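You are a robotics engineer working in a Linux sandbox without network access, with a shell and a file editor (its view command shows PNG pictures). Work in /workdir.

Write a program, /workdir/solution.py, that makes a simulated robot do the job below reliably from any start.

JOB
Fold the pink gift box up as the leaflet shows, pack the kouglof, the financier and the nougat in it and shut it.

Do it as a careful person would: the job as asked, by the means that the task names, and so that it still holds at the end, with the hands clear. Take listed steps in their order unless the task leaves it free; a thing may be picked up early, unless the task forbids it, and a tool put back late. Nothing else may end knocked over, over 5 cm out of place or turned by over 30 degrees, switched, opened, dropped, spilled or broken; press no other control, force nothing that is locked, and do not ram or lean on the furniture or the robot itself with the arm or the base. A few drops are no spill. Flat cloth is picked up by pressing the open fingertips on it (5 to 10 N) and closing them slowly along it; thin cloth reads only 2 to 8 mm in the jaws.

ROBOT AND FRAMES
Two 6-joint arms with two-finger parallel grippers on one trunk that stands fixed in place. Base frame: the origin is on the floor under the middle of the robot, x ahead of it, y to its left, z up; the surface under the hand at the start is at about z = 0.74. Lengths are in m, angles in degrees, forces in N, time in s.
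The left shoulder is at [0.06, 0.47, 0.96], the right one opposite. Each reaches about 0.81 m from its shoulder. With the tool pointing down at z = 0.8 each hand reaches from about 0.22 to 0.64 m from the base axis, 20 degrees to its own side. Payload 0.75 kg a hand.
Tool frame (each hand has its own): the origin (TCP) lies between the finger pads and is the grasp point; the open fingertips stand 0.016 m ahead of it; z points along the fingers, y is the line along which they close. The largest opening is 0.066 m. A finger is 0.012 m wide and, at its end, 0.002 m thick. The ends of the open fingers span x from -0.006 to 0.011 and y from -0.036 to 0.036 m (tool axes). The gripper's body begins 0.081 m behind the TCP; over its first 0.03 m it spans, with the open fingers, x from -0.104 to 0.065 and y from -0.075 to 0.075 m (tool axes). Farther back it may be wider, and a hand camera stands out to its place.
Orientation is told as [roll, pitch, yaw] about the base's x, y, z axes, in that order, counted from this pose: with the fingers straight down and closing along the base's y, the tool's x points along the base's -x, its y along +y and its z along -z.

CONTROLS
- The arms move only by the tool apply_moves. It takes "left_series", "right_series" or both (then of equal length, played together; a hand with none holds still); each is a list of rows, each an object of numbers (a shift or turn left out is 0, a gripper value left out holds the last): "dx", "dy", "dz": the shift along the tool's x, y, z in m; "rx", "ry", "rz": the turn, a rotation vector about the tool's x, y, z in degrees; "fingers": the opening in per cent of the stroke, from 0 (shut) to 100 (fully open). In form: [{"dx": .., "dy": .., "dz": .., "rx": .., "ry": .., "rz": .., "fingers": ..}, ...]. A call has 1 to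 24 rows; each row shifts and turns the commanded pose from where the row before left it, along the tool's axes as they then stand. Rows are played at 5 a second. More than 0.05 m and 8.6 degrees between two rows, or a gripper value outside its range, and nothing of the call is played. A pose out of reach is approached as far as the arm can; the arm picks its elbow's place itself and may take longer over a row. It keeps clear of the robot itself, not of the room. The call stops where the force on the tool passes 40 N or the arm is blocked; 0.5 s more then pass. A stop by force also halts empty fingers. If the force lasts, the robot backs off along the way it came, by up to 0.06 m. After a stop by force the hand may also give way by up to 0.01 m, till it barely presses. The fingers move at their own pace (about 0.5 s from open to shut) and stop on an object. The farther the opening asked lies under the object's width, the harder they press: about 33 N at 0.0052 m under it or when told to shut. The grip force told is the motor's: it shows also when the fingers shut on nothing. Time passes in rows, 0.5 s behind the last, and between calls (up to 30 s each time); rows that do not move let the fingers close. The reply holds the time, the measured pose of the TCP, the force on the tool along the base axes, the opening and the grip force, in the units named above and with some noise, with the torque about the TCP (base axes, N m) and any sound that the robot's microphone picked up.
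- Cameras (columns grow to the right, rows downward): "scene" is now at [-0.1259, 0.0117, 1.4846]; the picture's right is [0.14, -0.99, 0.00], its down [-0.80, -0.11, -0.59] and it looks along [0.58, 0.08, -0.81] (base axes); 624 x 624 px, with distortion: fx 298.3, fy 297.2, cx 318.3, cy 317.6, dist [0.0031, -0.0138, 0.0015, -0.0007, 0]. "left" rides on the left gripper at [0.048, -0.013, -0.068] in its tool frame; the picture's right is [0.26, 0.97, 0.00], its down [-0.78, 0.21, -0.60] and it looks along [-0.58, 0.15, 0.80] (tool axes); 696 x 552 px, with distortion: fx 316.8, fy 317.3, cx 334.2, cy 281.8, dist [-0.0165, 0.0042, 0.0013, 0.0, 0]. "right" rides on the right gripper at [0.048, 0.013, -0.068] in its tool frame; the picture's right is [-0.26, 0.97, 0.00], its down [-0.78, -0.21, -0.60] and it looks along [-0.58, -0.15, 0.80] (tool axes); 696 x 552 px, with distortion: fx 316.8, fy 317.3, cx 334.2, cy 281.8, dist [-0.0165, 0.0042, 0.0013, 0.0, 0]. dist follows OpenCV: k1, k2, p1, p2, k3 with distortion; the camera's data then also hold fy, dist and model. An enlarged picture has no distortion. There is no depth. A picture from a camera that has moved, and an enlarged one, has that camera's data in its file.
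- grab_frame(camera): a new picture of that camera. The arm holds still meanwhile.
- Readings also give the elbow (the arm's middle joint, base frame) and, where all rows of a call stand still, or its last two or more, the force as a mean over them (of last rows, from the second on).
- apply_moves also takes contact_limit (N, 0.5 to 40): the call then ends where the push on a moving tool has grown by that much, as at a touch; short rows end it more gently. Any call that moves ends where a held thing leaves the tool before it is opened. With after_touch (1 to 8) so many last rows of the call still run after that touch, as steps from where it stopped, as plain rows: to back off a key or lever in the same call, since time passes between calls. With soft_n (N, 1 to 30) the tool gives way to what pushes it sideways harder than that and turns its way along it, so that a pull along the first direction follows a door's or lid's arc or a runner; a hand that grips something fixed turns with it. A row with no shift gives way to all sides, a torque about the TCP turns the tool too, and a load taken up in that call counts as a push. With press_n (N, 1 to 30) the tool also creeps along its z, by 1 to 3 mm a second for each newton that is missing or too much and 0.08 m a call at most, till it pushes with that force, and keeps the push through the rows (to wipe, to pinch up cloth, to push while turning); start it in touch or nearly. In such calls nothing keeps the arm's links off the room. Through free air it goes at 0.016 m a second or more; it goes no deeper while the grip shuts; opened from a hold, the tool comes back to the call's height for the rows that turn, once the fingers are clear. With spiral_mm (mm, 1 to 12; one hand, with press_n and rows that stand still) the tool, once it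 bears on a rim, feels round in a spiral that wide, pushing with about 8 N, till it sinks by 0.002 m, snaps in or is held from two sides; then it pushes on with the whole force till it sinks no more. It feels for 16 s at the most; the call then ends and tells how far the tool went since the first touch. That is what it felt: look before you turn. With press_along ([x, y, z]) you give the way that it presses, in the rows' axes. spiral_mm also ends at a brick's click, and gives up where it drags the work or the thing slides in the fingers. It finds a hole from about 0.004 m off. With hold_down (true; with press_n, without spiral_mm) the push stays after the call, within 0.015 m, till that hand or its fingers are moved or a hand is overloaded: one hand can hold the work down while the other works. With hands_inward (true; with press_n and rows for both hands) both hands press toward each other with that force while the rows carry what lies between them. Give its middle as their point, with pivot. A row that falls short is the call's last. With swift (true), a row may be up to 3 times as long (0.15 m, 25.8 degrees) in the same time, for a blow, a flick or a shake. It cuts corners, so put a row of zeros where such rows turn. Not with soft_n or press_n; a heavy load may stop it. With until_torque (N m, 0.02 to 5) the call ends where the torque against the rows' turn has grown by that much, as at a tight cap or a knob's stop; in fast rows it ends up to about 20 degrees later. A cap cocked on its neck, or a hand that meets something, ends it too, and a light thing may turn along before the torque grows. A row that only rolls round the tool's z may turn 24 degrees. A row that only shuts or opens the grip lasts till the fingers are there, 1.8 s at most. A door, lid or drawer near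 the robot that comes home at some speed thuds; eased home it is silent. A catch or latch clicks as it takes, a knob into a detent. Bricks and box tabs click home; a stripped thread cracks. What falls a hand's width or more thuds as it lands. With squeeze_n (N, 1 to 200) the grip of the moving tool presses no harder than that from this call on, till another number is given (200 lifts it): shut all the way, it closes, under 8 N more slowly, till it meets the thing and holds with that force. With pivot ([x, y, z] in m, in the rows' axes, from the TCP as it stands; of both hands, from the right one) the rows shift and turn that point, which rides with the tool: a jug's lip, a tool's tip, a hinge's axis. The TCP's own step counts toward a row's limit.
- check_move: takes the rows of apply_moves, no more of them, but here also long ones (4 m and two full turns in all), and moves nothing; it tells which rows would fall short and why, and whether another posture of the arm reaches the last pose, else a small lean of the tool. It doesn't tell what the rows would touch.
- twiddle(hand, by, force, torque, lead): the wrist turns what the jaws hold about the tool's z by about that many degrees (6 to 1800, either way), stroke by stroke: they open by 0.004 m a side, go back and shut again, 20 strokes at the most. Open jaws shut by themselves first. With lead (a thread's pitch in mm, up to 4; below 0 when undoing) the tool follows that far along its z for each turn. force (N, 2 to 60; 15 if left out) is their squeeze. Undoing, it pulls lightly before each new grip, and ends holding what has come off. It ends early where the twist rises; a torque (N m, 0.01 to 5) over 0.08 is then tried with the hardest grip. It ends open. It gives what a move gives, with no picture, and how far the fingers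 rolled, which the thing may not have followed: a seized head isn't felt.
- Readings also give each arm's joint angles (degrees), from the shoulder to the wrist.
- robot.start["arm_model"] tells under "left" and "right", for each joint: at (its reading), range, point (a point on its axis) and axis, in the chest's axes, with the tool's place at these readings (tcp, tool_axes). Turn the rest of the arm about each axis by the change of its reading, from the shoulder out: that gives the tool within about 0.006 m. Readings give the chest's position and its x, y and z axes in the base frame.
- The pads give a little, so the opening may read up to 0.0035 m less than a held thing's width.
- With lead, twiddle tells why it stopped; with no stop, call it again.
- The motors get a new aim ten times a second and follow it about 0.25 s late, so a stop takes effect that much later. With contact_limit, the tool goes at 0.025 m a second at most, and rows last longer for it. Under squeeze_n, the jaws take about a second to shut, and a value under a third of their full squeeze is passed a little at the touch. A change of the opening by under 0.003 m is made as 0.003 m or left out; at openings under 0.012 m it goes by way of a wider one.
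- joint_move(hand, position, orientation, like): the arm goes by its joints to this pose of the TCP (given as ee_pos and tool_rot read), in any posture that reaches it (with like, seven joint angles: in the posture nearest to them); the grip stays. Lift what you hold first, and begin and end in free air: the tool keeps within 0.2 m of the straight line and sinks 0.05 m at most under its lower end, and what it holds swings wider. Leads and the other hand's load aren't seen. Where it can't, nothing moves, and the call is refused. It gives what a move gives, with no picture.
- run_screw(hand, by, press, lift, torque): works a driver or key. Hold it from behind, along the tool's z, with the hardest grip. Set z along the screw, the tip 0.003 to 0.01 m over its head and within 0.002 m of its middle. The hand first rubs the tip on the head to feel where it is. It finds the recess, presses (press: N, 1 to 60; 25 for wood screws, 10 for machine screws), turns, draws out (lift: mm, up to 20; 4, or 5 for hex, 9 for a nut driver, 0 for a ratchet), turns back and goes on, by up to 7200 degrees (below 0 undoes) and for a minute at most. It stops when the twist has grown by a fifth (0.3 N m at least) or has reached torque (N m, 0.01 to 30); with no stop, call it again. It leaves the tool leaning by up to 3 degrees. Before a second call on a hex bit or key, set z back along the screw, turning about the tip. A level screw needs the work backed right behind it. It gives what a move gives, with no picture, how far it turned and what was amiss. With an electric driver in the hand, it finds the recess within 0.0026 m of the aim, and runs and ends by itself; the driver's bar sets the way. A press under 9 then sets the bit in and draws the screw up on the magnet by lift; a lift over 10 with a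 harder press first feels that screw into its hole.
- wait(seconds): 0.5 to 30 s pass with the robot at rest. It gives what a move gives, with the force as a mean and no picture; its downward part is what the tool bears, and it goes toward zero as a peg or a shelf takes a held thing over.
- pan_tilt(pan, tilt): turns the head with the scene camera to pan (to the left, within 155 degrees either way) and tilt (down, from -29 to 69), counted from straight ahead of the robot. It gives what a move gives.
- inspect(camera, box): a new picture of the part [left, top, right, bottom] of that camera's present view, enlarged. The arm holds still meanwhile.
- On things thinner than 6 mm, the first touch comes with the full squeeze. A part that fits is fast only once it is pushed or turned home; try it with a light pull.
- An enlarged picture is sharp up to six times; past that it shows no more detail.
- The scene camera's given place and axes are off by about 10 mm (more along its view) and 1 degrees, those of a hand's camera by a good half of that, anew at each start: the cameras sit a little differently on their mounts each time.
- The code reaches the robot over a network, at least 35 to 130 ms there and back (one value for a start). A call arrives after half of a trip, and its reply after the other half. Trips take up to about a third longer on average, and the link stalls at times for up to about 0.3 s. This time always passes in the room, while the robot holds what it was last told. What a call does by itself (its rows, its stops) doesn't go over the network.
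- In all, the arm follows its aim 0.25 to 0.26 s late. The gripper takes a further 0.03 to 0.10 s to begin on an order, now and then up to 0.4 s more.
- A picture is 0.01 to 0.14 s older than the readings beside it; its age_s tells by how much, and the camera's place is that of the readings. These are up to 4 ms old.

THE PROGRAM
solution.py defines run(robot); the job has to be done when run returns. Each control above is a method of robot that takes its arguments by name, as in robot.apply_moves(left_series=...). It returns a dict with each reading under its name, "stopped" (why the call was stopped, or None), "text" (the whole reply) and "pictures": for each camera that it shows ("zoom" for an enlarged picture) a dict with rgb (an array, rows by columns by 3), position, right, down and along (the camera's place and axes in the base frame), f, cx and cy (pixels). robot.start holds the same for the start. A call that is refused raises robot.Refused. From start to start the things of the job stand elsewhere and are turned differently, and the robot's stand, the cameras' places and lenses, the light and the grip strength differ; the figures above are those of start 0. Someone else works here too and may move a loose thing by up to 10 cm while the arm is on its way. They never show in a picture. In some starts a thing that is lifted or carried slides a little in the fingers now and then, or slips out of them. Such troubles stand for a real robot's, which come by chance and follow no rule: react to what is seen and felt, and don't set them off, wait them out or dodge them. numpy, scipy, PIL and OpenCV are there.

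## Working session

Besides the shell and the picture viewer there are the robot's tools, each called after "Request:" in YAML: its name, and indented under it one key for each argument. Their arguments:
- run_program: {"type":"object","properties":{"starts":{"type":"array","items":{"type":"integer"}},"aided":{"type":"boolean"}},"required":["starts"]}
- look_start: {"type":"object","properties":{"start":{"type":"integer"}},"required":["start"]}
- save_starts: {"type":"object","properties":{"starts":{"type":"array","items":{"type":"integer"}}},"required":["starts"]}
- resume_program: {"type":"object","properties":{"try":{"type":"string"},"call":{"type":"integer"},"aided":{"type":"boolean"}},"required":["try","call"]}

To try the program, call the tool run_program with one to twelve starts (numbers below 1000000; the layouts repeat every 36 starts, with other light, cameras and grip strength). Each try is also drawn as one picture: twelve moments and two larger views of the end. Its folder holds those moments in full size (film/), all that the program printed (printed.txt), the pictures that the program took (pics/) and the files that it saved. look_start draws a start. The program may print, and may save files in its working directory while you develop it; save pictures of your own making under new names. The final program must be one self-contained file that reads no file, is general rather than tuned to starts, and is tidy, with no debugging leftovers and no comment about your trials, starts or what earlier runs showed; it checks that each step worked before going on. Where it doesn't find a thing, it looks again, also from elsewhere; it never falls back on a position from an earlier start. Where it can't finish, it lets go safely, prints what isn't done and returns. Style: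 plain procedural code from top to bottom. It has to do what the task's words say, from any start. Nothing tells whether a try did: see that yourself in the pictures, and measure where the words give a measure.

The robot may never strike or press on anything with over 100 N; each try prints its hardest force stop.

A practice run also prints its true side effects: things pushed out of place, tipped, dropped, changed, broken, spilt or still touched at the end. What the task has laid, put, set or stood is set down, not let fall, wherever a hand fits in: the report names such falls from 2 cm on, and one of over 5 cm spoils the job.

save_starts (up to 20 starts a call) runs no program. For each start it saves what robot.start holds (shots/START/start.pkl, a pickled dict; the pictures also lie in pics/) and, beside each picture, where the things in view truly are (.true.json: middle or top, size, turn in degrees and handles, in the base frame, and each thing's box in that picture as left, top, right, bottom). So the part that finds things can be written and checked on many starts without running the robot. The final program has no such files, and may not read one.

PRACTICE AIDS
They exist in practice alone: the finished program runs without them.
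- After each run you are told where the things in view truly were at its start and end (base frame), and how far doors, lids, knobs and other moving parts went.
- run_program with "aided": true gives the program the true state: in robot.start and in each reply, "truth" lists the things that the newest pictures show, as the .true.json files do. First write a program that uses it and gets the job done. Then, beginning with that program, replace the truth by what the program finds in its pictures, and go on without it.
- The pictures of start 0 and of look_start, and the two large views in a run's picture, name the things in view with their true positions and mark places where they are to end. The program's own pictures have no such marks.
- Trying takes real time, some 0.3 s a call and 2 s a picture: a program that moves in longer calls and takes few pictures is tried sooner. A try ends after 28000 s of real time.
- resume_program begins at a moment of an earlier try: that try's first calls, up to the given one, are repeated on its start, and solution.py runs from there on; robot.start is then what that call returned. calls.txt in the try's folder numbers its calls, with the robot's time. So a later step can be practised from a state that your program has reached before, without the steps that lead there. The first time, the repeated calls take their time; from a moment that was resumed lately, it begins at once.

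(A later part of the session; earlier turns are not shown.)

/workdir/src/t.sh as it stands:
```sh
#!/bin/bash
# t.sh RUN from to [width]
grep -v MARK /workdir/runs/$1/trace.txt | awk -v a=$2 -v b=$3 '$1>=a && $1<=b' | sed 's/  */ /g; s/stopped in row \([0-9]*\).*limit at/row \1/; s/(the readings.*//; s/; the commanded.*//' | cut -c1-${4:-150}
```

Request:
run_program:
  starts: [9,19,12,8,13,14,15,17,18]
  aided: true

```text
start 9: the program ran to its end; ended at 1463 s after 861 calls; force stops 0; side effects: none; picture: runs/099_start9/film.png
truly, at the start (base frame, m): pink gift box middle [0.247, 0.174, 0.741], turned -94.0 degrees; kouglof middle [0.383, -0.118, 0.755], turned -92.0 degrees; pink gift box inside top [0.251, 0.174, 0.743], turned -94.0 degrees; financier middle [0.463, -0.121, 0.753], turned -92.0 degrees; nougat middle [0.543, -0.124, 0.754], turned -92.0 degrees; pink gift box left lid wing middle [0.415, 0.28, 0.741], turned to 0.0 degrees (shut 90.0, open 0.0); pink gift box left back ear middle [0.335, 0.296, 0.741], turned to 0.0 degrees (shut 90.0, open 0.0); pink gift box lid middle [0.406, 0.163, 0.741], turned to -0.0 degrees (shut 90.0, open 0.0); pink gift box tuck flap middle [0.481, 0.157, 0.741], turned to -0.0 degrees (shut 90.0, open 0.0); pink gift box back wall middle [0.328, 0.168, 0.741], turned to -0.0 degrees (shut 90.0, open 0.0); pink gift box left outer wall middle [0.257, 0.311, 0.741], turned to -0.0 degrees (shut 90.0, open 0.0); pink gift box left wall top middle [0.26, 0.344, 0.741], turned to -0.0 degrees (shut 90.0, open 0.0); leaflet middle [0.712, 0.209, 0.873], turned -92.0 degrees; gold cake dish middle [0.463, -0.121, 0.744], turned -92.0 degrees; pink gift box left inner wall middle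 [0.262, 0.375, 0.741], turned to 0.0 degrees (shut 90.0, open 0.0); pink gift box right inner wall middle [0.232, -0.026, 0.741], turned to 0.0 degrees (shut 90.0, open 0.0)
truly, at the end (base frame, m): pink gift box middle [0.33, 0.11, 0.741], turned -89.0 degrees; pink gift box left wall top middle [0.328, 0.215, 0.8], turned to 88.7 degrees (shut 90.0, open 0.0); pink gift box left outer wall middle [0.328, 0.218, 0.771], turned to 89.5 degrees (shut 90.0, open 0.0); pink gift box left front ear middle [0.299, 0.215, 0.769], turned to 89.4 degrees (shut 90.0, open 0.0); pink gift box left inner wall middle [0.328, 0.211, 0.771], turned to 90.6 degrees (shut 90.0, open 0.0); pink gift box left lid wing middle [0.33, 0.202, 0.777], turned to 102.2 degrees (shut 90.0, open 0.0); pink gift box lid middle [0.33, 0.11, 0.797], turned to 91.4 degrees (shut 90.0, open 0.0); pink gift box front wall middle [0.278, 0.109, 0.77], turned to 89.2 degrees (shut 90.0, open 0.0); pink gift box tuck flap middle [0.281, 0.109, 0.769], turned to 88.1 degrees (shut 90.0, open 0.0); pink gift box back wall middle [0.381, 0.111, 0.771], turned to 91.2 degrees (shut 90.0, open 0.0); twine spool middle [0.365, -0.34, 0.757], turned 180.0 degrees; pink gift box right lid wing middle [0.332, 0.017, 0.777], turned to 102.3 degrees (shut 90.0, open 0.0); pink gift box right wall top middle [0.331, 0.005, 0.799], turned to 94.8 degrees (shut 90.0, open 0.0); twine spool middle [0.485, -0.34, 0.757], turned 180.0 degrees; pink gift box right inner wall middle [0.331, 0.008, 0.771], turned to 84.5 degrees (shut 90.0, open 0.0); pink gift box right front ear middle [0.302, 0.004, 0.769], turned to 89.4 degrees (shut 90.0, open 0.0)
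truly, parts that move: pink gift box left lid wing turns from 90 (shut) to 0 (open) degrees: 0 at the start, 0 to 172 on the way, 102.2 at the end; pink gift box left back ear turns from 90 (shut) to 0 (open) degrees: 0 at the start, -50.8 to 137.9 on the way, 89.5 at the end; pink gift box lid turns from 90 (shut) to 0 (open) degrees: -0 at the start, -56 to 91.4 on the way, 91.4 at the end; pink gift box tuck flap turns from 90 (shut) to 0 (open) degrees: -0 at the start, -0.5 to 116 on the way, 88.1 at the end; pink gift box back wall turns from 90 (shut) to 0 (open) degrees: -0 at the start, -0 to 152.7 on the way, 91.2 at the end; pink gift box left outer wall turns from 90 (shut) to 0 (open) degrees: -0 at the start, -0.1 to 90.5 on the way, 89.5 at the end; pink gift box left wall top turns from 90 (shut) to 0 (open) degrees: -0 at the start, -0.5 to 92.8 on the way, 88.7 at the end; pink gift box left inner wall turns from 90 (shut) to 0 (open) degrees: 0 at the start, 0 to 104.6 on the way, 90.6 at the end
#861 END 1460.6 real 1854

start 19: the program ran to its end; ended at 1505 s after 871 calls; force stops 0; side effects: none; picture: runs/099_start19/film.png
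truly, at the start (base frame, m): pink gift box middle [0.295, 0.251, 0.741], turned -100.0 degrees; kouglof middle [0.461, -0.163, 0.755], turned 53.0 degrees; pink gift box inside top [0.299, 0.25, 0.743], turned -100.0 degrees; financier middle [0.398, -0.114, 0.753], turned 53.0 degrees; nougat middle [0.334, -0.066, 0.754], turned 53.0 degrees; gold cake dish middle [0.398, -0.114, 0.744], turned 53.0 degrees; pink gift box right inner wall middle [0.258, 0.053, 0.741], turned to 0.0 degrees (shut 90.0, open 0.0); twine spool middle [0.315, -0.29, 0.757], turned 180.0 degrees; pink gift box right wall top middle [0.264, 0.084, 0.741], turned to -0.0 degrees (shut 90.0, open 0.0); twine spool middle [0.435, -0.29, 0.757], turned 180.0 degrees; pink gift box right back ear middle [0.35, 0.111, 0.741], turned to 0.0 degrees (shut 90.0, open 0.0); pink gift box left back ear middle [0.396, 0.362, 0.741], turned to 0.0 degrees (shut 90.0, open 0.0); pink gift box left lid wing middle [0.473, 0.338, 0.741], turned to 0.0 degrees (shut 90.0, open 0.0); pink gift box right lid wing middle [0.431, 0.106, 0.741], turned to 0.0 degrees (shut 90.0, open 0.0); pink gift box right outer wall middle [0.27, 0.115, 0.741], turned to -0.0 degrees (shut 90.0, open 0.0); pink gift box left outer wall middle [0.32, 0.386, 0.741], turned to -0.0 degrees (shut 90.0, open 0.0)
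truly, at the end (base frame, m): pink gift box middle [0.321, 0.139, 0.741], turned -81.0 degrees; pink gift box left wall top middle [0.305, 0.243, 0.8], turned to 89.2 degrees (shut 90.0, open 0.0); pink gift box left outer wall middle [0.305, 0.246, 0.771], turned to 89.5 degrees (shut 90.0, open 0.0); pink gift box left front ear middle [0.276, 0.238, 0.769], turned to 89.4 degrees (shut 90.0, open 0.0); pink gift box left inner wall middle [0.306, 0.239, 0.771], turned to 90.1 degrees (shut 90.0, open 0.0); pink gift box left lid wing middle [0.308, 0.231, 0.777], turned to 102.4 degrees (shut 90.0, open 0.0); pink gift box lid middle [0.322, 0.139, 0.797], turned to 91.4 degrees (shut 90.0, open 0.0); pink gift box front wall middle [0.27, 0.131, 0.77], turned to 89.1 degrees (shut 90.0, open 0.0); pink gift box tuck flap middle [0.273, 0.132, 0.769], turned to 88.2 degrees (shut 90.0, open 0.0); pink gift box back wall middle [0.372, 0.147, 0.771], turned to 91.3 degrees (shut 90.0, open 0.0); twine spool middle [0.315, -0.29, 0.757], turned 180.0 degrees; pink gift box right lid wing middle [0.336, 0.048, 0.777], turned to 102.5 degrees (shut 90.0, open 0.0); twine spool middle [0.435, -0.29, 0.757], turned 180.0 degrees; pink gift box right wall top middle [0.337, 0.035, 0.799], turned to 94.8 degrees (shut 90.0, open 0.0); pink gift box right inner wall middle [0.337, 0.039, 0.771], turned to 84.5 degrees (shut 90.0, open 0.0); pink gift box right front ear middle [0.308, 0.031, 0.769], turned to 89.4 degrees (shut 90.0, open 0.0)
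truly, parts that move: pink gift box right inner wall turns from 90 (shut) to 0 (open) degrees: 0 at the start, 0 to 108.9 on the way, 84.5 at the end; pink gift box right wall top turns from 90 (shut) to 0 (open) degrees: -0 at the start, -0.6 to 97.5 on the way, 94.8 at the end; pink gift box right back ear turns from 90 (shut) to 0 (open) degrees: 0 at the start, -52.5 to 138.9 on the way, 89.5 at the end; pink gift box left back ear turns from 90 (shut) to 0 (open) degrees: 0 at the start, -52.5 to 136.3 on the way, 89.5 at the end; pink gift box left lid wing turns from 90 (shut) to 0 (open) degrees: 0 at the start, 0 to 172 on the way, 102.4 at the end; pink gift box right lid wing turns from 90 (shut) to 0 (open) degrees: 0 at the start, -6.4 to 172 on the way, 102.5 at the end; pink gift box right outer wall turns from 90 (shut) to 0 (open) degrees: -0 at the start, -0.1 to 90.6 on the way, 89.6 at the end; pink gift box left outer wall turns from 90 (shut) to 0 (open) degrees: -0 at the start, -0.1 to 90.5 on the way, 89.5 at the end
#719 While packing the cakes: the financier is not under the hand.
#871 END 1502.2 real 1944

start 12: the program ran to its end; ended at 1318 s after 788 calls; force stops 0; side effects: none; picture: runs/099_start12/film.png
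truly, at the start (base frame, m): pink gift box middle [0.285, 0.036, 0.741], turned -77.0 degrees; kouglof middle [0.525, -0.321, 0.755], turned 7.0 degrees; pink gift box inside top [0.289, 0.037, 0.743], turned -77.0 degrees; financier middle [0.515, -0.241, 0.753], turned 7.0 degrees; nougat middle [0.505, -0.162, 0.754], turned 7.0 degrees; pink gift box right inner wall middle [0.331, -0.16, 0.741], turned to 0.0 degrees (shut 90.0, open 0.0); pink gift box right wall top middle [0.324, -0.129, 0.741], turned to -0.0 degrees (shut 90.0, open 0.0); pink gift box right outer wall middle [0.317, -0.098, 0.741], turned to -0.0 degrees (shut 90.0, open 0.0); gold cake dish middle [0.515, -0.241, 0.744], turned 7.0 degrees; pink gift box right back ear middle [0.391, -0.07, 0.741], turned to 0.0 degrees (shut 90.0, open 0.0); pink gift box right front ear middle [0.237, -0.106, 0.741], turned to -0.0 degrees (shut 90.0, open 0.0); pink gift box back wall middle [0.364, 0.055, 0.741], turned to -0.0 degrees (shut 90.0, open 0.0); pink gift box front wall middle [0.207, 0.018, 0.741], turned to 0.0 degrees (shut 90.0, open 0.0); twine spool middle [0.365, -0.44, 0.757], turned 180.0 degrees; pink gift box left outer wall middle [0.254, 0.17, 0.741], turned to -0.0 degrees (shut 90.0, open 0.0); pink gift box right lid wing middle [0.468, -0.042, 0.741], turned to 0.0 degrees (shut 90.0, open 0.0)
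truly, at the end (base frame, m): pink gift box middle [0.332, 0.112, 0.741], turned -88.0 degrees; pink gift box left wall top middle [0.329, 0.217, 0.8], turned to 89.4 degrees (shut 90.0, open 0.0); pink gift box left outer wall middle [0.329, 0.22, 0.771], turned to 89.5 degrees (shut 90.0, open 0.0); pink gift box left front ear middle [0.3, 0.216, 0.769], turned to 89.4 degrees (shut 90.0, open 0.0); pink gift box left inner wall middle [0.329, 0.213, 0.771], turned to 89.9 degrees (shut 90.0, open 0.0); pink gift box left lid wing middle [0.33, 0.204, 0.777], turned to 102.3 degrees (shut 90.0, open 0.0); pink gift box lid middle [0.333, 0.112, 0.797], turned to 91.4 degrees (shut 90.0, open 0.0); pink gift box front wall middle [0.281, 0.11, 0.77], turned to 89.1 degrees (shut 90.0, open 0.0); pink gift box tuck flap middle [0.284, 0.11, 0.769], turned to 88.2 degrees (shut 90.0, open 0.0); pink gift box back wall middle [0.383, 0.113, 0.771], turned to 91.3 degrees (shut 90.0, open 0.0); twine spool middle [0.365, -0.44, 0.757], turned 180.0 degrees; slate platter middle [0.435, 0.52, 0.743], turned -90.0 degrees; pink gift box right lid wing middle [0.336, 0.019, 0.777], turned to 102.3 degrees (shut 90.0, open 0.0); twine spool middle [0.485, -0.44, 0.757], turned 180.0 degrees; pink gift box right wall top middle [0.336, 0.006, 0.8], turned to 87.0 degrees (shut 90.0, open 0.0); pink gift box right inner wall middle [0.336, 0.01, 0.772], turned to 92.3 degrees (shut 90.0, open 0.0)
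truly, parts that move: pink gift box right inner wall turns from 90 (shut) to 0 (open) degrees: 0 at the start, 0 to 109.1 on the way, 92.3 at the end; pink gift box right wall top turns from 90 (shut) to 0 (open) degrees: -0 at the start, -0.4 to 89.6 on the way, 87 at the end; pink gift box right outer wall turns from 90 (shut) to 0 (open) degrees: -0 at the start, -0.1 to 90.8 on the way, 89.5 at the end; pink gift box right back ear turns from 90 (shut) to 0 (open) degrees: 0 at the start, -27.7 to 140.4 on the way, 89.5 at the end; pink gift box right front ear turns from 90 (shut) to 0 (open) degrees: -0 at the start, -22.6 to 156.4 on the way, 89.4 at the end; pink gift box back wall turns from 90 (shut) to 0 (open) degrees: -0 at the start, -0 to 146.3 on the way, 91.3 at the end; pink gift box front wall turns from 90 (shut) to 0 (open) degrees: 0 at the start, 0 to 146.1 on the way, 89.1 at the end; pink gift box left outer wall turns from 90 (shut) to 0 (open) degrees: -0 at the start, -0.1 to 90.6 on the way, 89.5 at the end
#788 END 1316.3 real 1693

start 8: the program ran to its end; ended at 1327 s after 763 calls; force stops 0; side effects: none; picture: runs/099_start8/film.png
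truly, at the start (base frame, m): pink gift box middle [0.377, 0.146, 0.741], turned -91.0 degrees; kouglof middle [0.586, -0.151, 0.755], turned 110.0 degrees; pink gift box inside top [0.381, 0.146, 0.743], turned -91.0 degrees; financier middle [0.51, -0.178, 0.753], turned 110.0 degrees; nougat middle [0.435, -0.205, 0.754], turned 110.0 degrees; pink gift box front wall middle [0.297, 0.148, 0.741], turned to 0.0 degrees (shut 90.0, open 0.0); pink gift box right front ear middle [0.295, 0.021, 0.741], turned to -0.0 degrees (shut 90.0, open 0.0); pink gift box back wall middle [0.458, 0.145, 0.741], turned to -0.0 degrees (shut 90.0, open 0.0); pink gift box left front ear middle [0.3, 0.275, 0.741], turned to -0.0 degrees (shut 90.0, open 0.0); pink gift box right outer wall middle [0.374, 0.009, 0.741], turned to -0.0 degrees (shut 90.0, open 0.0); pink gift box right inner wall middle [0.373, -0.055, 0.741], turned to 0.0 degrees (shut 90.0, open 0.0); pink gift box left outer wall middle [0.38, 0.284, 0.741], turned to -0.0 degrees (shut 90.0, open 0.0); pink gift box right wall top middle [0.374, -0.023, 0.741], turned to -0.0 degrees (shut 90.0, open 0.0); pink gift box right back ear middle [0.454, 0.018, 0.741], turned to 0.0 degrees (shut 90.0, open 0.0); pink gift box left wall top middle [0.38, 0.316, 0.741], turned to -0.0 degrees (shut 90.0, open 0.0); pink gift box left back ear middle [0.458, 0.272, 0.741], turned to 0.0 degrees (shut 90.0, open 0.0)
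truly, at the end (base frame, m): pink gift box middle [0.321, 0.107, 0.741], turned -88.0 degrees; pink gift box left wall top middle [0.317, 0.212, 0.8], turned to 88.4 degrees (shut 90.0, open 0.0); pink gift box left outer wall middle [0.317, 0.215, 0.771], turned to 89.5 degrees (shut 90.0, open 0.0); pink gift box left front ear middle [0.288, 0.211, 0.769], turned to 89.4 degrees (shut 90.0, open 0.0); pink gift box left inner wall middle [0.317, 0.208, 0.772], turned to 90.9 degrees (shut 90.0, open 0.0); pink gift box left lid wing middle [0.319, 0.199, 0.777], turned to 102.4 degrees (shut 90.0, open 0.0); pink gift box lid middle [0.322, 0.107, 0.797], turned to 91.4 degrees (shut 90.0, open 0.0); pink gift box front wall middle [0.27, 0.105, 0.77], turned to 89.1 degrees (shut 90.0, open 0.0); pink gift box tuck flap middle [0.273, 0.105, 0.769], turned to 88.2 degrees (shut 90.0, open 0.0); pink gift box back wall middle [0.372, 0.109, 0.771], turned to 91.3 degrees (shut 90.0, open 0.0); twine spool middle [0.465, -0.39, 0.757], turned 180.0 degrees; pink gift box right lid wing middle [0.326, 0.014, 0.777], turned to 102.4 degrees (shut 90.0, open 0.0); pink gift box right wall top middle [0.326, 0.002, 0.799], turned to 94.7 degrees (shut 90.0, open 0.0); pink gift box right inner wall middle [0.326, 0.005, 0.771], turned to 84.6 degrees (shut 90.0, open 0.0); pink gift box right front ear middle [0.296, 0.001, 0.769], turned to 89.4 degrees (shut 90.0, open 0.0); pink gift box right outer wall middle [0.326, -0.002, 0.771], turned to 89.6 degrees (shut 90.0, open 0.0)
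truly, parts that move: pink gift box front wall turns from 90 (shut) to 0 (open) degrees: 0 at the start, 0 to 146.9 on the way, 89.1 at the end; pink gift box right front ear turns from 90 (shut) to 0 (open) degrees: -0 at the start, -24.7 to 147.8 on the way, 89.4 at the end; pink gift box back wall turns from 90 (shut) to 0 (open) degrees: -0 at the start, -0 to 147.4 on the way, 91.3 at the end; pink gift box left front ear turns from 90 (shut) to 0 (open) degrees: -0 at the start, -24.7 to 152.5 on the way, 89.4 at the end; pink gift box right outer wall turns from 90 (shut) to 0 (open) degrees: -0 at the start, -0.1 to 90.4 on the way, 89.6 at the end; pink gift box right inner wall turns from 90 (shut) to 0 (open) degrees: 0 at the start, 0 to 109.1 on the way, 84.6 at the end; pink gift box left outer wall turns from 90 (shut) to 0 (open) degrees: -0 at the start, -0.1 to 90.5 on the way, 89.5 at the end; pink gift box right wall top turns from 90 (shut) to 0 (open) degrees: -0 at the start, -0.7 to 95 on the way, 94.7 at the end
#763 END 1324.6 real 1702

start 13: the program ran to its end; ended at 1414 s after 833 calls; force stops 0; side effects: none; picture: runs/099_start13/film.png
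truly, at the start (base frame, m): pink gift box middle [0.455, 0.234, 0.741], turned -52.0 degrees; kouglof middle [0.574, -0.133, 0.755], turned 65.0 degrees; pink gift box inside top [0.459, 0.237, 0.743], turned -52.0 degrees; financier middle [0.502, -0.099, 0.753], turned 65.0 degrees; nougat middle [0.43, -0.064, 0.754], turned 65.0 degrees; pink gift box front wall middle [0.392, 0.185, 0.741], turned to 0.0 degrees (shut 90.0, open 0.0); pink gift box left front ear middle [0.315, 0.285, 0.741], turned to -0.0 degrees (shut 90.0, open 0.0); pink gift box left outer wall middle [0.37, 0.342, 0.741], turned to -0.0 degrees (shut 90.0, open 0.0); gold cake dish middle [0.502, -0.099, 0.744], turned 65.0 degrees; pink gift box left wall top middle [0.35, 0.368, 0.741], turned to -0.0 degrees (shut 90.0, open 0.0); pink gift box left inner wall middle [0.331, 0.392, 0.741], turned to -0.0 degrees (shut 90.0, open 0.0); pink gift box left back ear middle [0.439, 0.383, 0.741], turned to 0.0 degrees (shut 90.0, open 0.0); pink gift box back wall middle [0.519, 0.284, 0.741], turned to -0.0 degrees (shut 90.0, open 0.0); twine spool middle [0.465, -0.29, 0.757], turned 180.0 degrees; pink gift box right front ear middle [0.472, 0.085, 0.741], turned to -0.0 degrees (shut 90.0, open 0.0); pink gift box right outer wall middle [0.541, 0.126, 0.741], turned to -0.0 degrees (shut 90.0, open 0.0)
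truly, at the end (base frame, m): pink gift box middle [0.329, 0.128, 0.741], turned -86.0 degrees; pink gift box left wall top middle [0.322, 0.233, 0.8], turned to 88.3 degrees (shut 90.0, open 0.0); pink gift box left outer wall middle [0.322, 0.236, 0.771], turned to 89.5 degrees (shut 90.0, open 0.0); pink gift box left front ear middle [0.293, 0.231, 0.769], turned to 89.4 degrees (shut 90.0, open 0.0); pink gift box left inner wall middle [0.322, 0.229, 0.772], turned to 91.0 degrees (shut 90.0, open 0.0); pink gift box left lid wing middle [0.324, 0.22, 0.777], turned to 102.1 degrees (shut 90.0, open 0.0); pink gift box lid middle [0.329, 0.128, 0.797], turned to 91.4 degrees (shut 90.0, open 0.0); pink gift box front wall middle [0.277, 0.124, 0.77], turned to 89.2 degrees (shut 90.0, open 0.0); pink gift box tuck flap middle [0.28, 0.125, 0.769], turned to 88.1 degrees (shut 90.0, open 0.0); pink gift box back wall middle [0.379, 0.131, 0.771], turned to 91.2 degrees (shut 90.0, open 0.0); pink gift box right lid wing middle [0.336, 0.035, 0.776], turned to 101.8 degrees (shut 90.0, open 0.0); pink gift box right wall top middle [0.336, 0.023, 0.799], turned to 94.6 degrees (shut 90.0, open 0.0); pink gift box right inner wall middle [0.335, 0.027, 0.771], turned to 84.6 degrees (shut 90.0, open 0.0); pink gift box right front ear middle [0.306, 0.021, 0.769], turned to 89.4 degrees (shut 90.0, open 0.0); pink gift box right outer wall middle [0.336, 0.02, 0.771], turned to 89.6 degrees (shut 90.0, open 0.0); twine spool middle [0.465, -0.29, 0.757], turned 180.0 degrees
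truly, parts that move: pink gift box front wall turns from 90 (shut) to 0 (open) degrees: 0 at the start, 0 to 145.6 on the way, 89.2 at the end; pink gift box left front ear turns from 90 (shut) to 0 (open) degrees: -0 at the start, -21.3 to 144.6 on the way, 89.4 at the end; pink gift box left outer wall turns from 90 (shut) to 0 (open) degrees: -0 at the start, -0.1 to 90.5 on the way, 89.5 at the end; pink gift box left wall top turns from 90 (shut) to 0 (open) degrees: -0 at the start, -0.4 to 97.5 on the way, 88.3 at the end; pink gift box left inner wall turns from 90 (shut) to 0 (open) degrees: -0 at the start, -0 to 109.1 on the way, 91 at the end; pink gift box left back ear turns from 90 (shut) to 0 (open) degrees: 0 at the start, -42 to 149.1 on the way, 89.5 at the end; pink gift box back wall turns from 90 (shut) to 0 (open) degrees: -0 at the start, -0 to 150.4 on the way, 91.2 at the end; pink gift box right front ear turns from 90 (shut) to 0 (open) degrees: -0 at the start, -21.3 to 154.2 on the way, 89.4 at the end
#833 END 1414.0 real 1868

start 14: the program ran to its end; ended at 1421 s after 857 calls; force stops 0; side effects: none; picture: runs/099_start14/film.png
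truly, at the start (base frame, m): pink gift box middle [0.346, 0.164, 0.741], turned -97.0 degrees; kouglof middle [0.529, -0.226, 0.755], turned -2.0 degrees; pink gift box inside top [0.35, 0.164, 0.743], turned -97.0 degrees; financier middle [0.531, -0.146, 0.753], turned -2.0 degrees; nougat middle [0.534, -0.066, 0.754], turned -2.0 degrees; pink gift box back wall middle [0.426, 0.154, 0.741], turned to -0.0 degrees (shut 90.0, open 0.0); pink gift box left outer wall middle [0.364, 0.3, 0.741], turned to -0.0 degrees (shut 90.0, open 0.0); pink gift box front wall middle [0.267, 0.174, 0.741], turned to 0.0 degrees (shut 90.0, open 0.0); pink gift box left back ear middle [0.441, 0.28, 0.741], turned to 0.0 degrees (shut 90.0, open 0.0); pink gift box left front ear middle [0.284, 0.301, 0.741], turned to -0.0 degrees (shut 90.0, open 0.0); pink gift box left wall top middle [0.368, 0.333, 0.741], turned to -0.0 degrees (shut 90.0, open 0.0); pink gift box lid middle [0.504, 0.143, 0.741], turned to -0.0 degrees (shut 90.0, open 0.0); pink gift box left inner wall middle [0.372, 0.364, 0.741], turned to -0.0 degrees (shut 90.0, open 0.0); pink gift box left lid wing middle [0.52, 0.26, 0.741], turned to 0.0 degrees (shut 90.0, open 0.0); pink gift box right outer wall middle [0.329, 0.028, 0.741], turned to -0.0 degrees (shut 90.0, open 0.0); pink gift box right back ear middle [0.408, 0.028, 0.741], turned to 0.0 degrees (shut 90.0, open 0.0)
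truly, at the end (base frame, m): pink gift box middle [0.322, 0.111, 0.741], turned -87.0 degrees; pink gift box left wall top middle [0.317, 0.216, 0.8], turned to 88.3 degrees (shut 90.0, open 0.0); pink gift box left outer wall middle [0.316, 0.22, 0.771], turned to 89.5 degrees (shut 90.0, open 0.0); pink gift box left front ear middle [0.287, 0.215, 0.769], turned to 89.4 degrees (shut 90.0, open 0.0); pink gift box left inner wall middle [0.317, 0.212, 0.772], turned to 91.0 degrees (shut 90.0, open 0.0); pink gift box left lid wing middle [0.318, 0.204, 0.777], turned to 102.3 degrees (shut 90.0, open 0.0); pink gift box lid middle [0.323, 0.111, 0.797], turned to 91.3 degrees (shut 90.0, open 0.0); pink gift box front wall middle [0.27, 0.108, 0.77], turned to 89.1 degrees (shut 90.0, open 0.0); pink gift box tuck flap middle [0.274, 0.109, 0.769], turned to 88.2 degrees (shut 90.0, open 0.0); pink gift box back wall middle [0.373, 0.114, 0.771], turned to 91.3 degrees (shut 90.0, open 0.0); twine spool middle [0.365, -0.39, 0.757], turned 180.0 degrees; slate platter middle [0.435, 0.57, 0.743], turned -90.0 degrees; pink gift box right lid wing middle [0.328, 0.019, 0.777], turned to 102.2 degrees (shut 90.0, open 0.0); twine spool middle [0.485, -0.39, 0.757], turned 180.0 degrees; pink gift box right wall top middle [0.328, 0.006, 0.8], turned to 86.3 degrees (shut 90.0, open 0.0); pink gift box right inner wall middle [0.328, 0.01, 0.772], turned to 93.0 degrees (shut 90.0, open 0.0)
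truly, parts that move: pink gift box back wall turns from 90 (shut) to 0 (open) degrees: -0 at the start, -0 to 145.7 on the way, 91.3 at the end; pink gift box left outer wall turns from 90 (shut) to 0 (open) degrees: -0 at the start, -0.1 to 90.5 on the way, 89.5 at the end; pink gift box front wall turns from 90 (shut) to 0 (open) degrees: 0 at the start, 0 to 153.7 on the way, 89.1 at the end; pink gift box left back ear turns from 90 (shut) to 0 (open) degrees: 0 at the start, -26.2 to 151.3 on the way, 89.5 at the end; pink gift box left front ear turns from 90 (shut) to 0 (open) degrees: -0 at the start, -48.8 to 157.8 on the way, 89.4 at the end; pink gift box left wall top turns from 90 (shut) to 0 (open) degrees: -0 at the start, -0.4 to 98.8 on the way, 88.3 at the end; pink gift box lid turns from 90 (shut) to 0 (open) degrees: -0 at the start, -46.2 to 91.4 on the way, 91.3 at the end; pink gift box left inner wall turns from 90 (shut) to 0 (open) degrees: -0 at the start, -0 to 108.7 on the way, 91 at the end
#857 END 1418.8 real 1839

start 15: the program ran to its end; ended at 1357 s after 839 calls; force stops 0; side effects: none; picture: runs/099_start15/film.png
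truly, at the start (base frame, m): pink gift box middle [0.313, 0.247, 0.741], turned -62.0 degrees; kouglof middle [0.359, -0.097, 0.755], turned -84.0 degrees; pink gift box inside top [0.316, 0.249, 0.743], turned -62.0 degrees; financier middle [0.439, -0.088, 0.753], turned -84.0 degrees; nougat middle [0.518, -0.079, 0.754], turned -84.0 degrees; pink gift box back wall middle [0.384, 0.285, 0.741], turned to -0.0 degrees (shut 90.0, open 0.0); gold cake dish middle [0.439, -0.088, 0.744], turned -84.0 degrees; pink gift box lid middle [0.454, 0.322, 0.741], turned to -0.0 degrees (shut 90.0, open 0.0); pink gift box right back ear middle [0.442, 0.171, 0.741], turned to 0.0 degrees (shut 90.0, open 0.0); pink gift box right outer wall middle [0.377, 0.126, 0.741], turned to -0.0 degrees (shut 90.0, open 0.0); pink gift box right lid wing middle [0.509, 0.217, 0.741], turned to 0.0 degrees (shut 90.0, open 0.0); pink gift box front wall middle [0.242, 0.21, 0.741], turned to 0.0 degrees (shut 90.0, open 0.0); pink gift box left back ear middle [0.323, 0.397, 0.741], turned to 0.0 degrees (shut 90.0, open 0.0); pink gift box right wall top middle [0.392, 0.097, 0.741], turned to -0.0 degrees (shut 90.0, open 0.0); pink gift box right inner wall middle [0.406, 0.069, 0.741], turned to 0.0 degrees (shut 90.0, open 0.0); pink gift box left lid wing middle [0.399, 0.426, 0.741], turned to 0.0 degrees (shut 90.0, open 0.0)
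truly, at the end (base frame, m): pink gift box middle [0.345, 0.105, 0.741], turned -91.0 degrees; pink gift box left wall top middle [0.347, 0.21, 0.8], turned to 88.5 degrees (shut 90.0, open 0.0); pink gift box left outer wall middle [0.347, 0.213, 0.771], turned to 89.5 degrees (shut 90.0, open 0.0); pink gift box left front ear middle [0.317, 0.21, 0.769], turned to 89.4 degrees (shut 90.0, open 0.0); pink gift box left inner wall middle [0.346, 0.206, 0.772], turned to 90.8 degrees (shut 90.0, open 0.0); pink gift box left lid wing middle [0.347, 0.197, 0.777], turned to 102.4 degrees (shut 90.0, open 0.0); pink gift box lid middle [0.345, 0.105, 0.797], turned to 91.4 degrees (shut 90.0, open 0.0); pink gift box front wall middle [0.293, 0.105, 0.77], turned to 89.1 degrees (shut 90.0, open 0.0); pink gift box tuck flap middle [0.296, 0.105, 0.769], turned to 88.2 degrees (shut 90.0, open 0.0); pink gift box back wall middle [0.396, 0.104, 0.771], turned to 91.3 degrees (shut 90.0, open 0.0); twine spool middle [0.365, -0.34, 0.757], turned 180.0 degrees; pink gift box right lid wing middle [0.345, 0.012, 0.777], turned to 102.3 degrees (shut 90.0, open 0.0); twine spool middle [0.485, -0.34, 0.757], turned 180.0 degrees; pink gift box right wall top middle [0.344, 0.0, 0.799], turned to 94.7 degrees (shut 90.0, open 0.0); pink gift box right inner wall middle [0.344, 0.003, 0.771], turned to 84.5 degrees (shut 90.0, open 0.0); pink gift box right front ear middle [0.314, 0.0, 0.769], turned to 89.4 degrees (shut 90.0, open 0.0)
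truly, parts that move: pink gift box back wall turns from 90 (shut) to 0 (open) degrees: -0 at the start, -0 to 147.5 on the way, 91.3 at the end; pink gift box lid turns from 90 (shut) to 0 (open) degrees: -0 at the start, -50.9 to 91.4 on the way, 91.4 at the end; pink gift box right back ear turns from 90 (shut) to 0 (open) degrees: 0 at the start, -29.9 to 138.8 on the way, 89.5 at the end; pink gift box right outer wall turns from 90 (shut) to 0 (open) degrees: -0 at the start, -0.1 to 91.2 on the way, 89.6 at the end; pink gift box right lid wing turns from 90 (shut) to 0 (open) degrees: 0 at the start, -14 to 172 on the way, 102.3 at the end; pink gift box front wall turns from 90 (shut) to 0 (open) degrees: 0 at the start, 0 to 140.5 on the way, 89.1 at the end; pink gift box left back ear turns from 90 (shut) to 0 (open) degrees: 0 at the start, -29.9 to 144.6 on the way, 89.5 at the end; pink gift box right wall top turns from 90 (shut) to 0 (open) degrees: -0 at the start, -0.4 to 95.1 on the way, 94.7 at the end
#839 END 1355.1 real 1751

start 17: the program ran to its end; ended at 397 s after 240 calls; force stops 1, the hardest at 40 N; side effects: wj parcel is still touched; picture: runs/099_start17/film.png
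truly, at the start (base frame, m): pink gift box middle [0.264, 0.135, 0.741], turned -117.0 degrees; kouglof middle [0.421, -0.178, 0.755], turned 116.0 degrees; pink gift box inside top [0.267, 0.134, 0.743], turned -117.0 degrees; financier middle [0.349, -0.213, 0.753], turned 116.0 degrees; nougat middle [0.277, -0.248, 0.754], turned 116.0 degrees; pink gift box back wall middle [0.336, 0.098, 0.741], turned to -0.0 degrees (shut 90.0, open 0.0); gold cake dish middle [0.349, -0.213, 0.744], turned 116.0 degrees; pink gift box right back ear middle [0.276, -0.014, 0.741], turned to 0.0 degrees (shut 90.0, open 0.0); pink gift box right outer wall middle [0.201, 0.013, 0.741], turned to -0.0 degrees (shut 90.0, open 0.0); pink gift box lid middle [0.406, 0.062, 0.741], turned to -0.0 degrees (shut 90.0, open 0.0); pink gift box right wall top middle [0.186, -0.016, 0.741], turned to -0.0 degrees (shut 90.0, open 0.0); pink gift box front wall middle [0.192, 0.172, 0.741], turned to 0.0 degrees (shut 90.0, open 0.0); pink gift box right lid wing middle [0.352, -0.043, 0.741], turned to 0.0 degrees (shut 90.0, open 0.0); pink gift box left back ear middle [0.393, 0.212, 0.741], turned to 0.0 degrees (shut 90.0, open 0.0); pink gift box left outer wall middle [0.327, 0.258, 0.741], turned to -0.0 degrees (shut 90.0, open 0.0); pink gift box tuck flap middle [0.472, 0.028, 0.741], turned to -0.0 degrees (shut 90.0, open 0.0)
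truly, at the end (base frame, m): pink gift box middle [0.289, -0.417, 0.921], turned -93.0 degrees; kouglof middle [0.421, -0.178, 0.755], turned 116.0 degrees; pink gift box inside top [0.293, -0.416, 0.922], turned -93.0 degrees; financier middle [0.343, -0.242, 0.753], turned 116.0 degrees; nougat middle [0.267, -0.278, 0.754], turned 112.0 degrees; pink gift box right outer wall middle [0.284, -0.509, 1.024], turned to -1.4 degrees (shut 90.0, open 0.0); pink gift box right front ear middle [0.206, -0.5, 1.014], turned to 0.4 degrees (shut 90.0, open 0.0); pink gift box right back ear middle [0.347, -0.483, 1.034], turned to -19.3 degrees (shut 90.0, open 0.0); pink gift box back wall middle [0.344, -0.397, 0.942], turned to 83.3 degrees (shut 90.0, open 0.0); pink gift box right wall top middle [0.283, -0.531, 1.047], turned to -1.4 degrees (shut 90.0, open 0.0); pink gift box front wall middle [0.209, -0.415, 0.919], turned to -1.5 degrees (shut 90.0, open 0.0); pink gift box right lid wing middle [0.376, -0.426, 1.075], turned to -14.4 degrees (shut 90.0, open 0.0); pink gift box right inner wall middle [0.282, -0.553, 1.069], turned to -1.4 degrees (shut 90.0, open 0.0); pink gift box lid middle [0.376, -0.346, 0.989], turned to -27.4 degrees (shut 90.0, open 0.0); pink gift box tuck flap middle [0.412, -0.297, 1.033], turned to 17.9 degrees (shut 90.0, open 0.0); pink gift box left front ear middle [0.215, -0.331, 0.824], turned to 0.2 degrees (shut 90.0, open 0.0)
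truly, parts that move: pink gift box back wall turns from 90 (shut) to 0 (open) degrees: -0 at the start, -0 to 149.6 on the way, 83.3 at the end; pink gift box right back ear turns from 90 (shut) to 0 (open) degrees: 0 at the start, -39.4 to 0.1 on the way, -19.3 at the end; pink gift box right outer wall turns from 90 (shut) to 0 (open) degrees: -0 at the start, -11.6 to 0.9 on the way, -1.4 at the end; pink gift box lid turns from 90 (shut) to 0 (open) degrees: -0 at the start, -59.8 to 14.3 on the way, -27.4 at the end; pink gift box right wall top turns from 90 (shut) to 0 (open) degrees: -0 at the start, -3.8 to 0.4 on the way, -1.4 at the end; pink gift box front wall turns from 90 (shut) to 0 (open) degrees: 0 at the start, -1.8 to 3.3 on the way, -1.5 at the end; pink gift box right lid wing turns from 90 (shut) to 0 (open) degrees: 0 at the start, -29.5 to 0.1 on the way, -14.4 at the end; pink gift box left back ear turns from 90 (shut) to 0 (open) degrees: 0 at the start, -39.4 to 0.1 on the way, -39.4 at the end
#97 While lifting the lid: the right arm does not reach [411. 132. 742.].
#197 While lifting the lid: a move was stopped: stopped in row 1 (right hand): the force on the tool passed its limit at 40 N (the readings are from after the stop); the commanded pose is now the measured one.
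#237 While folding the back wall: the box is not in sight.
#240 NOT DONE stage 2 the box is not in sight

start 18: the program ran to its end; ended at 1511 s after 895 calls; force stops 0; side effects: none; picture: runs/099_start18/film.png
truly, at the start (base frame, m): pink gift box middle [0.353, 0.27, 0.741], turned -114.0 degrees; kouglof middle [0.333, -0.068, 0.755], turned -97.0 degrees; pink gift box inside top [0.357, 0.269, 0.743], turned -114.0 degrees; financier middle [0.412, -0.077, 0.753], turned -97.0 degrees; nougat middle [0.492, -0.086, 0.754], turned -97.0 degrees; pink gift box front wall middle [0.28, 0.303, 0.741], turned to 0.0 degrees (shut 90.0, open 0.0); pink gift box back wall middle [0.427, 0.237, 0.741], turned to -0.0 degrees (shut 90.0, open 0.0); pink gift box right inner wall middle [0.271, 0.086, 0.741], turned to 0.0 degrees (shut 90.0, open 0.0); gold cake dish middle [0.412, -0.077, 0.744], turned -97.0 degrees; pink gift box left outer wall middle [0.41, 0.396, 0.741], turned to -0.0 degrees (shut 90.0, open 0.0); pink gift box left front ear middle [0.333, 0.419, 0.741], turned to -0.0 degrees (shut 90.0, open 0.0); pink gift box right wall top middle [0.284, 0.115, 0.741], turned to -0.0 degrees (shut 90.0, open 0.0); pink gift box left back ear middle [0.478, 0.354, 0.741], turned to 0.0 degrees (shut 90.0, open 0.0); pink gift box left wall top middle [0.423, 0.425, 0.741], turned to -0.0 degrees (shut 90.0, open 0.0); pink gift box right outer wall middle [0.297, 0.145, 0.741], turned to -0.0 degrees (shut 90.0, open 0.0); pink gift box right front ear middle [0.229, 0.186, 0.741], turned to -0.0 degrees (shut 90.0, open 0.0)
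truly, at the end (base frame, m): pink gift box middle [0.334, 0.14, 0.741], turned -85.0 degrees; pink gift box left wall top middle [0.326, 0.245, 0.8], turned to 90.0 degrees (shut 90.0, open 0.0); pink gift box left outer wall middle [0.326, 0.248, 0.771], turned to 89.5 degrees (shut 90.0, open 0.0); pink gift box left front ear middle [0.297, 0.242, 0.769], turned to 89.4 degrees (shut 90.0, open 0.0); pink gift box left inner wall middle [0.326, 0.241, 0.771], turned to 89.2 degrees (shut 90.0, open 0.0); pink gift box left lid wing middle [0.328, 0.232, 0.777], turned to 102.3 degrees (shut 90.0, open 0.0); pink gift box lid middle [0.334, 0.14, 0.797], turned to 91.4 degrees (shut 90.0, open 0.0); pink gift box front wall middle [0.282, 0.136, 0.77], turned to 89.2 degrees (shut 90.0, open 0.0); pink gift box tuck flap middle [0.285, 0.136, 0.769], turned to 88.2 degrees (shut 90.0, open 0.0); pink gift box back wall middle [0.385, 0.144, 0.771], turned to 91.3 degrees (shut 90.0, open 0.0); twine spool middle [0.415, -0.29, 0.757], turned -180.0 degrees; pink gift box right lid wing middle [0.342, 0.048, 0.777], turned to 102.2 degrees (shut 90.0, open 0.0); pink gift box right wall top middle [0.342, 0.035, 0.8], turned to 87.0 degrees (shut 90.0, open 0.0); pink gift box right inner wall middle [0.342, 0.039, 0.772], turned to 92.3 degrees (shut 90.0, open 0.0); pink gift box right front ear middle [0.313, 0.033, 0.769], turned to 89.4 degrees (shut 90.0, open 0.0); pink gift box right outer wall middle [0.343, 0.032, 0.771], turned to 89.5 degrees (shut 90.0, open 0.0)
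truly, parts that move: pink gift box front wall turns from 90 (shut) to 0 (open) degrees: 0 at the start, 0 to 147.6 on the way, 89.2 at the end; pink gift box back wall turns from 90 (shut) to 0 (open) degrees: -0 at the start, -0 to 154.6 on the way, 91.3 at the end; pink gift box right inner wall turns from 90 (shut) to 0 (open) degrees: 0 at the start, 0 to 109.9 on the way, 92.3 at the end; pink gift box left outer wall turns from 90 (shut) to 0 (open) degrees: -0 at the start, -0.1 to 90.4 on the way, 89.5 at the end; pink gift box left front ear turns from 90 (shut) to 0 (open) degrees: -0 at the start, -26.9 to 151.9 on the way, 89.4 at the end; pink gift box right wall top turns from 90 (shut) to 0 (open) degrees: -0 at the start, -0.5 to 99.1 on the way, 87 at the end; pink gift box left back ear turns from 90 (shut) to 0 (open) degrees: 0 at the start, -57.9 to 141 on the way, 89.5 at the end; pink gift box left wall top turns from 90 (shut) to 0 (open) degrees: -0 at the start, -0.3 to 97.9 on the way, 90 at the end
#895 END 1508.9 real 1918
```

```bash
cd /workdir/src; ./t.sh 099_start17 20 245 170
```

```text
 30 slide [ 280. 180. -117.]
 39 pressed l[0 38 6 e 0 3 2 F 1 1 24 g0]
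 47 calibrate right
 72 == 2 raise_back()
 72 slide [275. 195. -62.]
 75 plan r (0.3,(125,75),-20,30,-90) | plat 2
 87 pressed r[123 76 4 e -1 1 2 F 0 -0 21 g0]
 94 pressed l[-61 60 5 e -1 -0 1 F -0 0 20 g0] r[123 76 3 e -2 1 2 F -2 0 19 g0]
 97 PRINT While lifting the lid: the right arm does not reach [411. 132. 742.].
 97 withdraw
 106 look (276 200 -73) | q 0.96 
 106 slide [275. 195. -62.]
 120 pressed r[150 1 4 e 1 1 2 F 1 0 22 g0]
 128 pressed l[-59 60 4 e 1 0 1 F 0 1 23 g0] r[150 1 3 e 1 1 2 F -2 0 21 g0]
 154 pressed r[85 -20 4 e 0 -1 3 F 2 -3 26 g0]
 155 tip_up left flap
 171 peak (274 192 -64) flap 13 l[-21 226 8 e -1 1 4 F -0 6 22 g65] r[85 -20 4 e 0 -0 3 F 4 -3 27 g0]
 181 peak (273 192 -64) flap 42 l[-23 227 21 e -3 9 2 F 2 13 24 g49] r[85 -20 4 e 0 -1 3 F 4 -4 27 g0]
 184 look (273 192 -63) flap 20 | q 0.95 
 184 lift_lid
 195 peak (269 193 -62 tilt 3) front 3 back 101 lid 6 flap 8 l[-3 8 142 e -3 -0 -8 F 0 4 -3 g2] r[84 -21 5 e -2 -2 4 F 2 -2 27 g0]
 197 STOP row 1 40 N 
 197 PRINT While lifting the lid: a move was stopped: row 1 40 N 
 197 withdraw
 206 look (275 193 -65) back 52 lid -0 flap 16 | q 0.95 flap -30!16
 207 look (275 193 -65) | q 0.95 flap -30!16
 210 look (275 193 -65) | q 0.96 flap -31!16
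 216 pressed r[85 -20 3 e -1 -0 1 F -2 0 24 g0]
 217 overfold_back
 226 peak (274 193 -64) back 150 lid -60 lbe -39 rbe -39 rw -30 l[-1 32 17 e -1 2 5 F -1 10 22 g45] r[85 -20 3 e -0 -1 0 F -2 1 23 g0]
 237 PRINT While folding the back wall: the box is not in sight.
 237 withdraw
 240 PRINT NOT DONE stage 2 the box is not in sight
 240 withdraw
```

```bash
cd /workdir/src; cat /tmp/lg.py; python3 /tmp/lg.py 099_start17 193 199 left; python3 /tmp/lg.py 099_start17 224 237 left;  python3 /tmp/lg.py 099_start17 224 237 right; sed -n 224,240p ../runs/099_start17/calls.txt | cut -c1-120; ls ../runs/099_start17/film
```

```text
import sys,os,pickle,glob
os.chdir('/tmp'); exec(open('/workdir/solution.py').read())
run_,a,b,h=sys.argv[1],int(sys.argv[2]),int(sys.argv[3]),sys.argv[4]
box=None
L=[];V=[]
for f in sorted(glob.glob('/workdir/runs/%s/log*.pkl'%run_)):
    l,v=pickle.load(open(f,'rb')); L+=l; V+=[(x[0],x[4]) for x in v]
for n,stack,hands,arms,r in L:
    if a<=n<=b and h in hands:
        state.reading=r; cmd,aim,push,way,sag,off,op=arms[h]; state.arms={h:SimpleNamespace(offset=off)}
        state.box=([x for m,x in V if m>=n]+[V[-1][1]])[0]; B=turn(Z,state.box['yaw']); p,ax=actual(h); f=lambda v:'%.1f %.1f %.1f'%tuple(B.T@v)
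        _print(n,stack[-1:] and stack[-1][:7],'at',f(p-at(0,0,0)),'e',f(p-aim[0]),'rot',f(rotation_vector(ax@aim[1].T)),'F',f(force(h)),'M %.0f %.0f'%tuple(1000*B.T@r[h+'_moment'])[:2],'g %.1f/%.0f'%(gap(h),op),'sag',*["%.1f"%s for s in sag])
193 lift_li at -2.1 8.9 142.6 e -2.1 0.6 -7.0 rot -0.8 1.0 1.4 F 1.3 4.4 -6.3 M 4 -103 g 2.0/0 sag 0.1 -0.2 0.4 0.1 -0.2 -0.1
196 lift_li at 2.7 137.2 117.0 e 2.7 -8.4 -7.3 rot -0.3 0.7 -1.2 F -2.0 -7.5 -6.9 M 127 182 g 2.0/0 sag 0.1 -0.2 0.4 0.1 -0.2 -0.1
197 lift_li at 3.1 140.9 117.7 e 3.1 -51.0 -63.4 rot -8.2 0.5 -0.9 F 1.4 1.5 -0.3 M -36 18 g 25.0/50 sag 0.1 -0.2 0.4 0.1 -0.2 -0.1
198 withdra at 3.5 139.2 117.8 e 0.4 -1.7 0.1 rot -0.1 0.1 -0.2 F 0.3 0.6 0.6 M 49 -36 g 49.9/50 sag 0.0 0.0 0.0 0.0 0.0 0.0
199 withdra at 4.3 179.1 188.0 e 0.1 -3.0 -1.2 rot -0.2 0.6 -0.4 F -3.4 -3.6 -0.8 M 8 -94 g 49.9/50 sag 0.0 0.0 0.0 0.0 0.0 0.0
224 overfol at -1.1 34.8 20.2 e -1.1 4.9 8.6 rot -0.7 -0.1 0.6 F -4.3 8.8 26.0 M -748 109 g 45.5/45 sag 0.0 0.0 0.0 0.0 0.0 0.0
227 overfol at -1.6 89.2 40.2 e -1.6 1.7 -0.6 rot 0.1 0.2 -0.2 F -1.6 -2.4 0.6 M 40 36 g 44.9/45 sag 0.0 0.0 0.0 0.0 0.0 0.0
228 overfol at -1.4 162.1 145.0 e -1.4 -0.0 -2.4 rot 0.1 0.3 -0.1 F -2.9 -3.4 0.4 M -4 -76 g 44.9/45 sag 0.0 0.0 0.0 0.0 0.0 0.0
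232 overfol at -208.7 97.2 245.5 e 2.0 -0.2 0.5 rot 0.2 -0.0 -0.3 F 1.7 1.0 1.1 M -23 22 g 65.8/66 sag 0.0 0.0 0.0 0.0 0.0 0.0
229 overfol at 83.7 -21.0 15.3 e -1.2 -1.1 -1.0 rot 0.0 0.1 0.1 F -1.5 4.3 -2.9 M 71 10 g 0.0/0 sag 0.0 0.0 0.0 0.0 0.0 0.0
230 overfol at 134.1 -19.8 70.9 e 2.4 0.0 -5.6 rot 0.0 -0.1 0.1 F -2.1 4.9 -3.1 M 126 -84 g 0.0/0 sag 0.0 0.0 0.0 0.0 0.0 0.0
234 overfol at 562.3 -280.2 245.8 e 0.0 -0.8 0.8 rot 0.5 0.1 -0.1 F 1.0 2.4 0.8 M 66 68 g 65.9/66 sag 0.0 0.0 0.0 0.0 0.0 0.0
224 347.9 s apply_moves
225 359.5 s wait
226 359.6 s inspect
227 362.1 s apply_moves
228 363.8 s apply_moves
229 365.5 s apply_moves
230 366.7 s apply_moves
231 367.6 s joint_move
232 370.9 s apply_moves
233 371.7 s joint_move
234 375.9 s apply_moves
235 376.0 s inspect
236 376.9 s grab_frame
237 377.1 s inspect
238 395.6 s inspect
239 396.9 s grab_frame
240 397.1 s inspect
00_0s.png
01_26s.png
02_49s.png
03_74s.png
04_95s.png
05_116s.png
06_137s.png
07_172s.png
08_215s.png
09_269s.png
10_340s.png
11_397s.png
```

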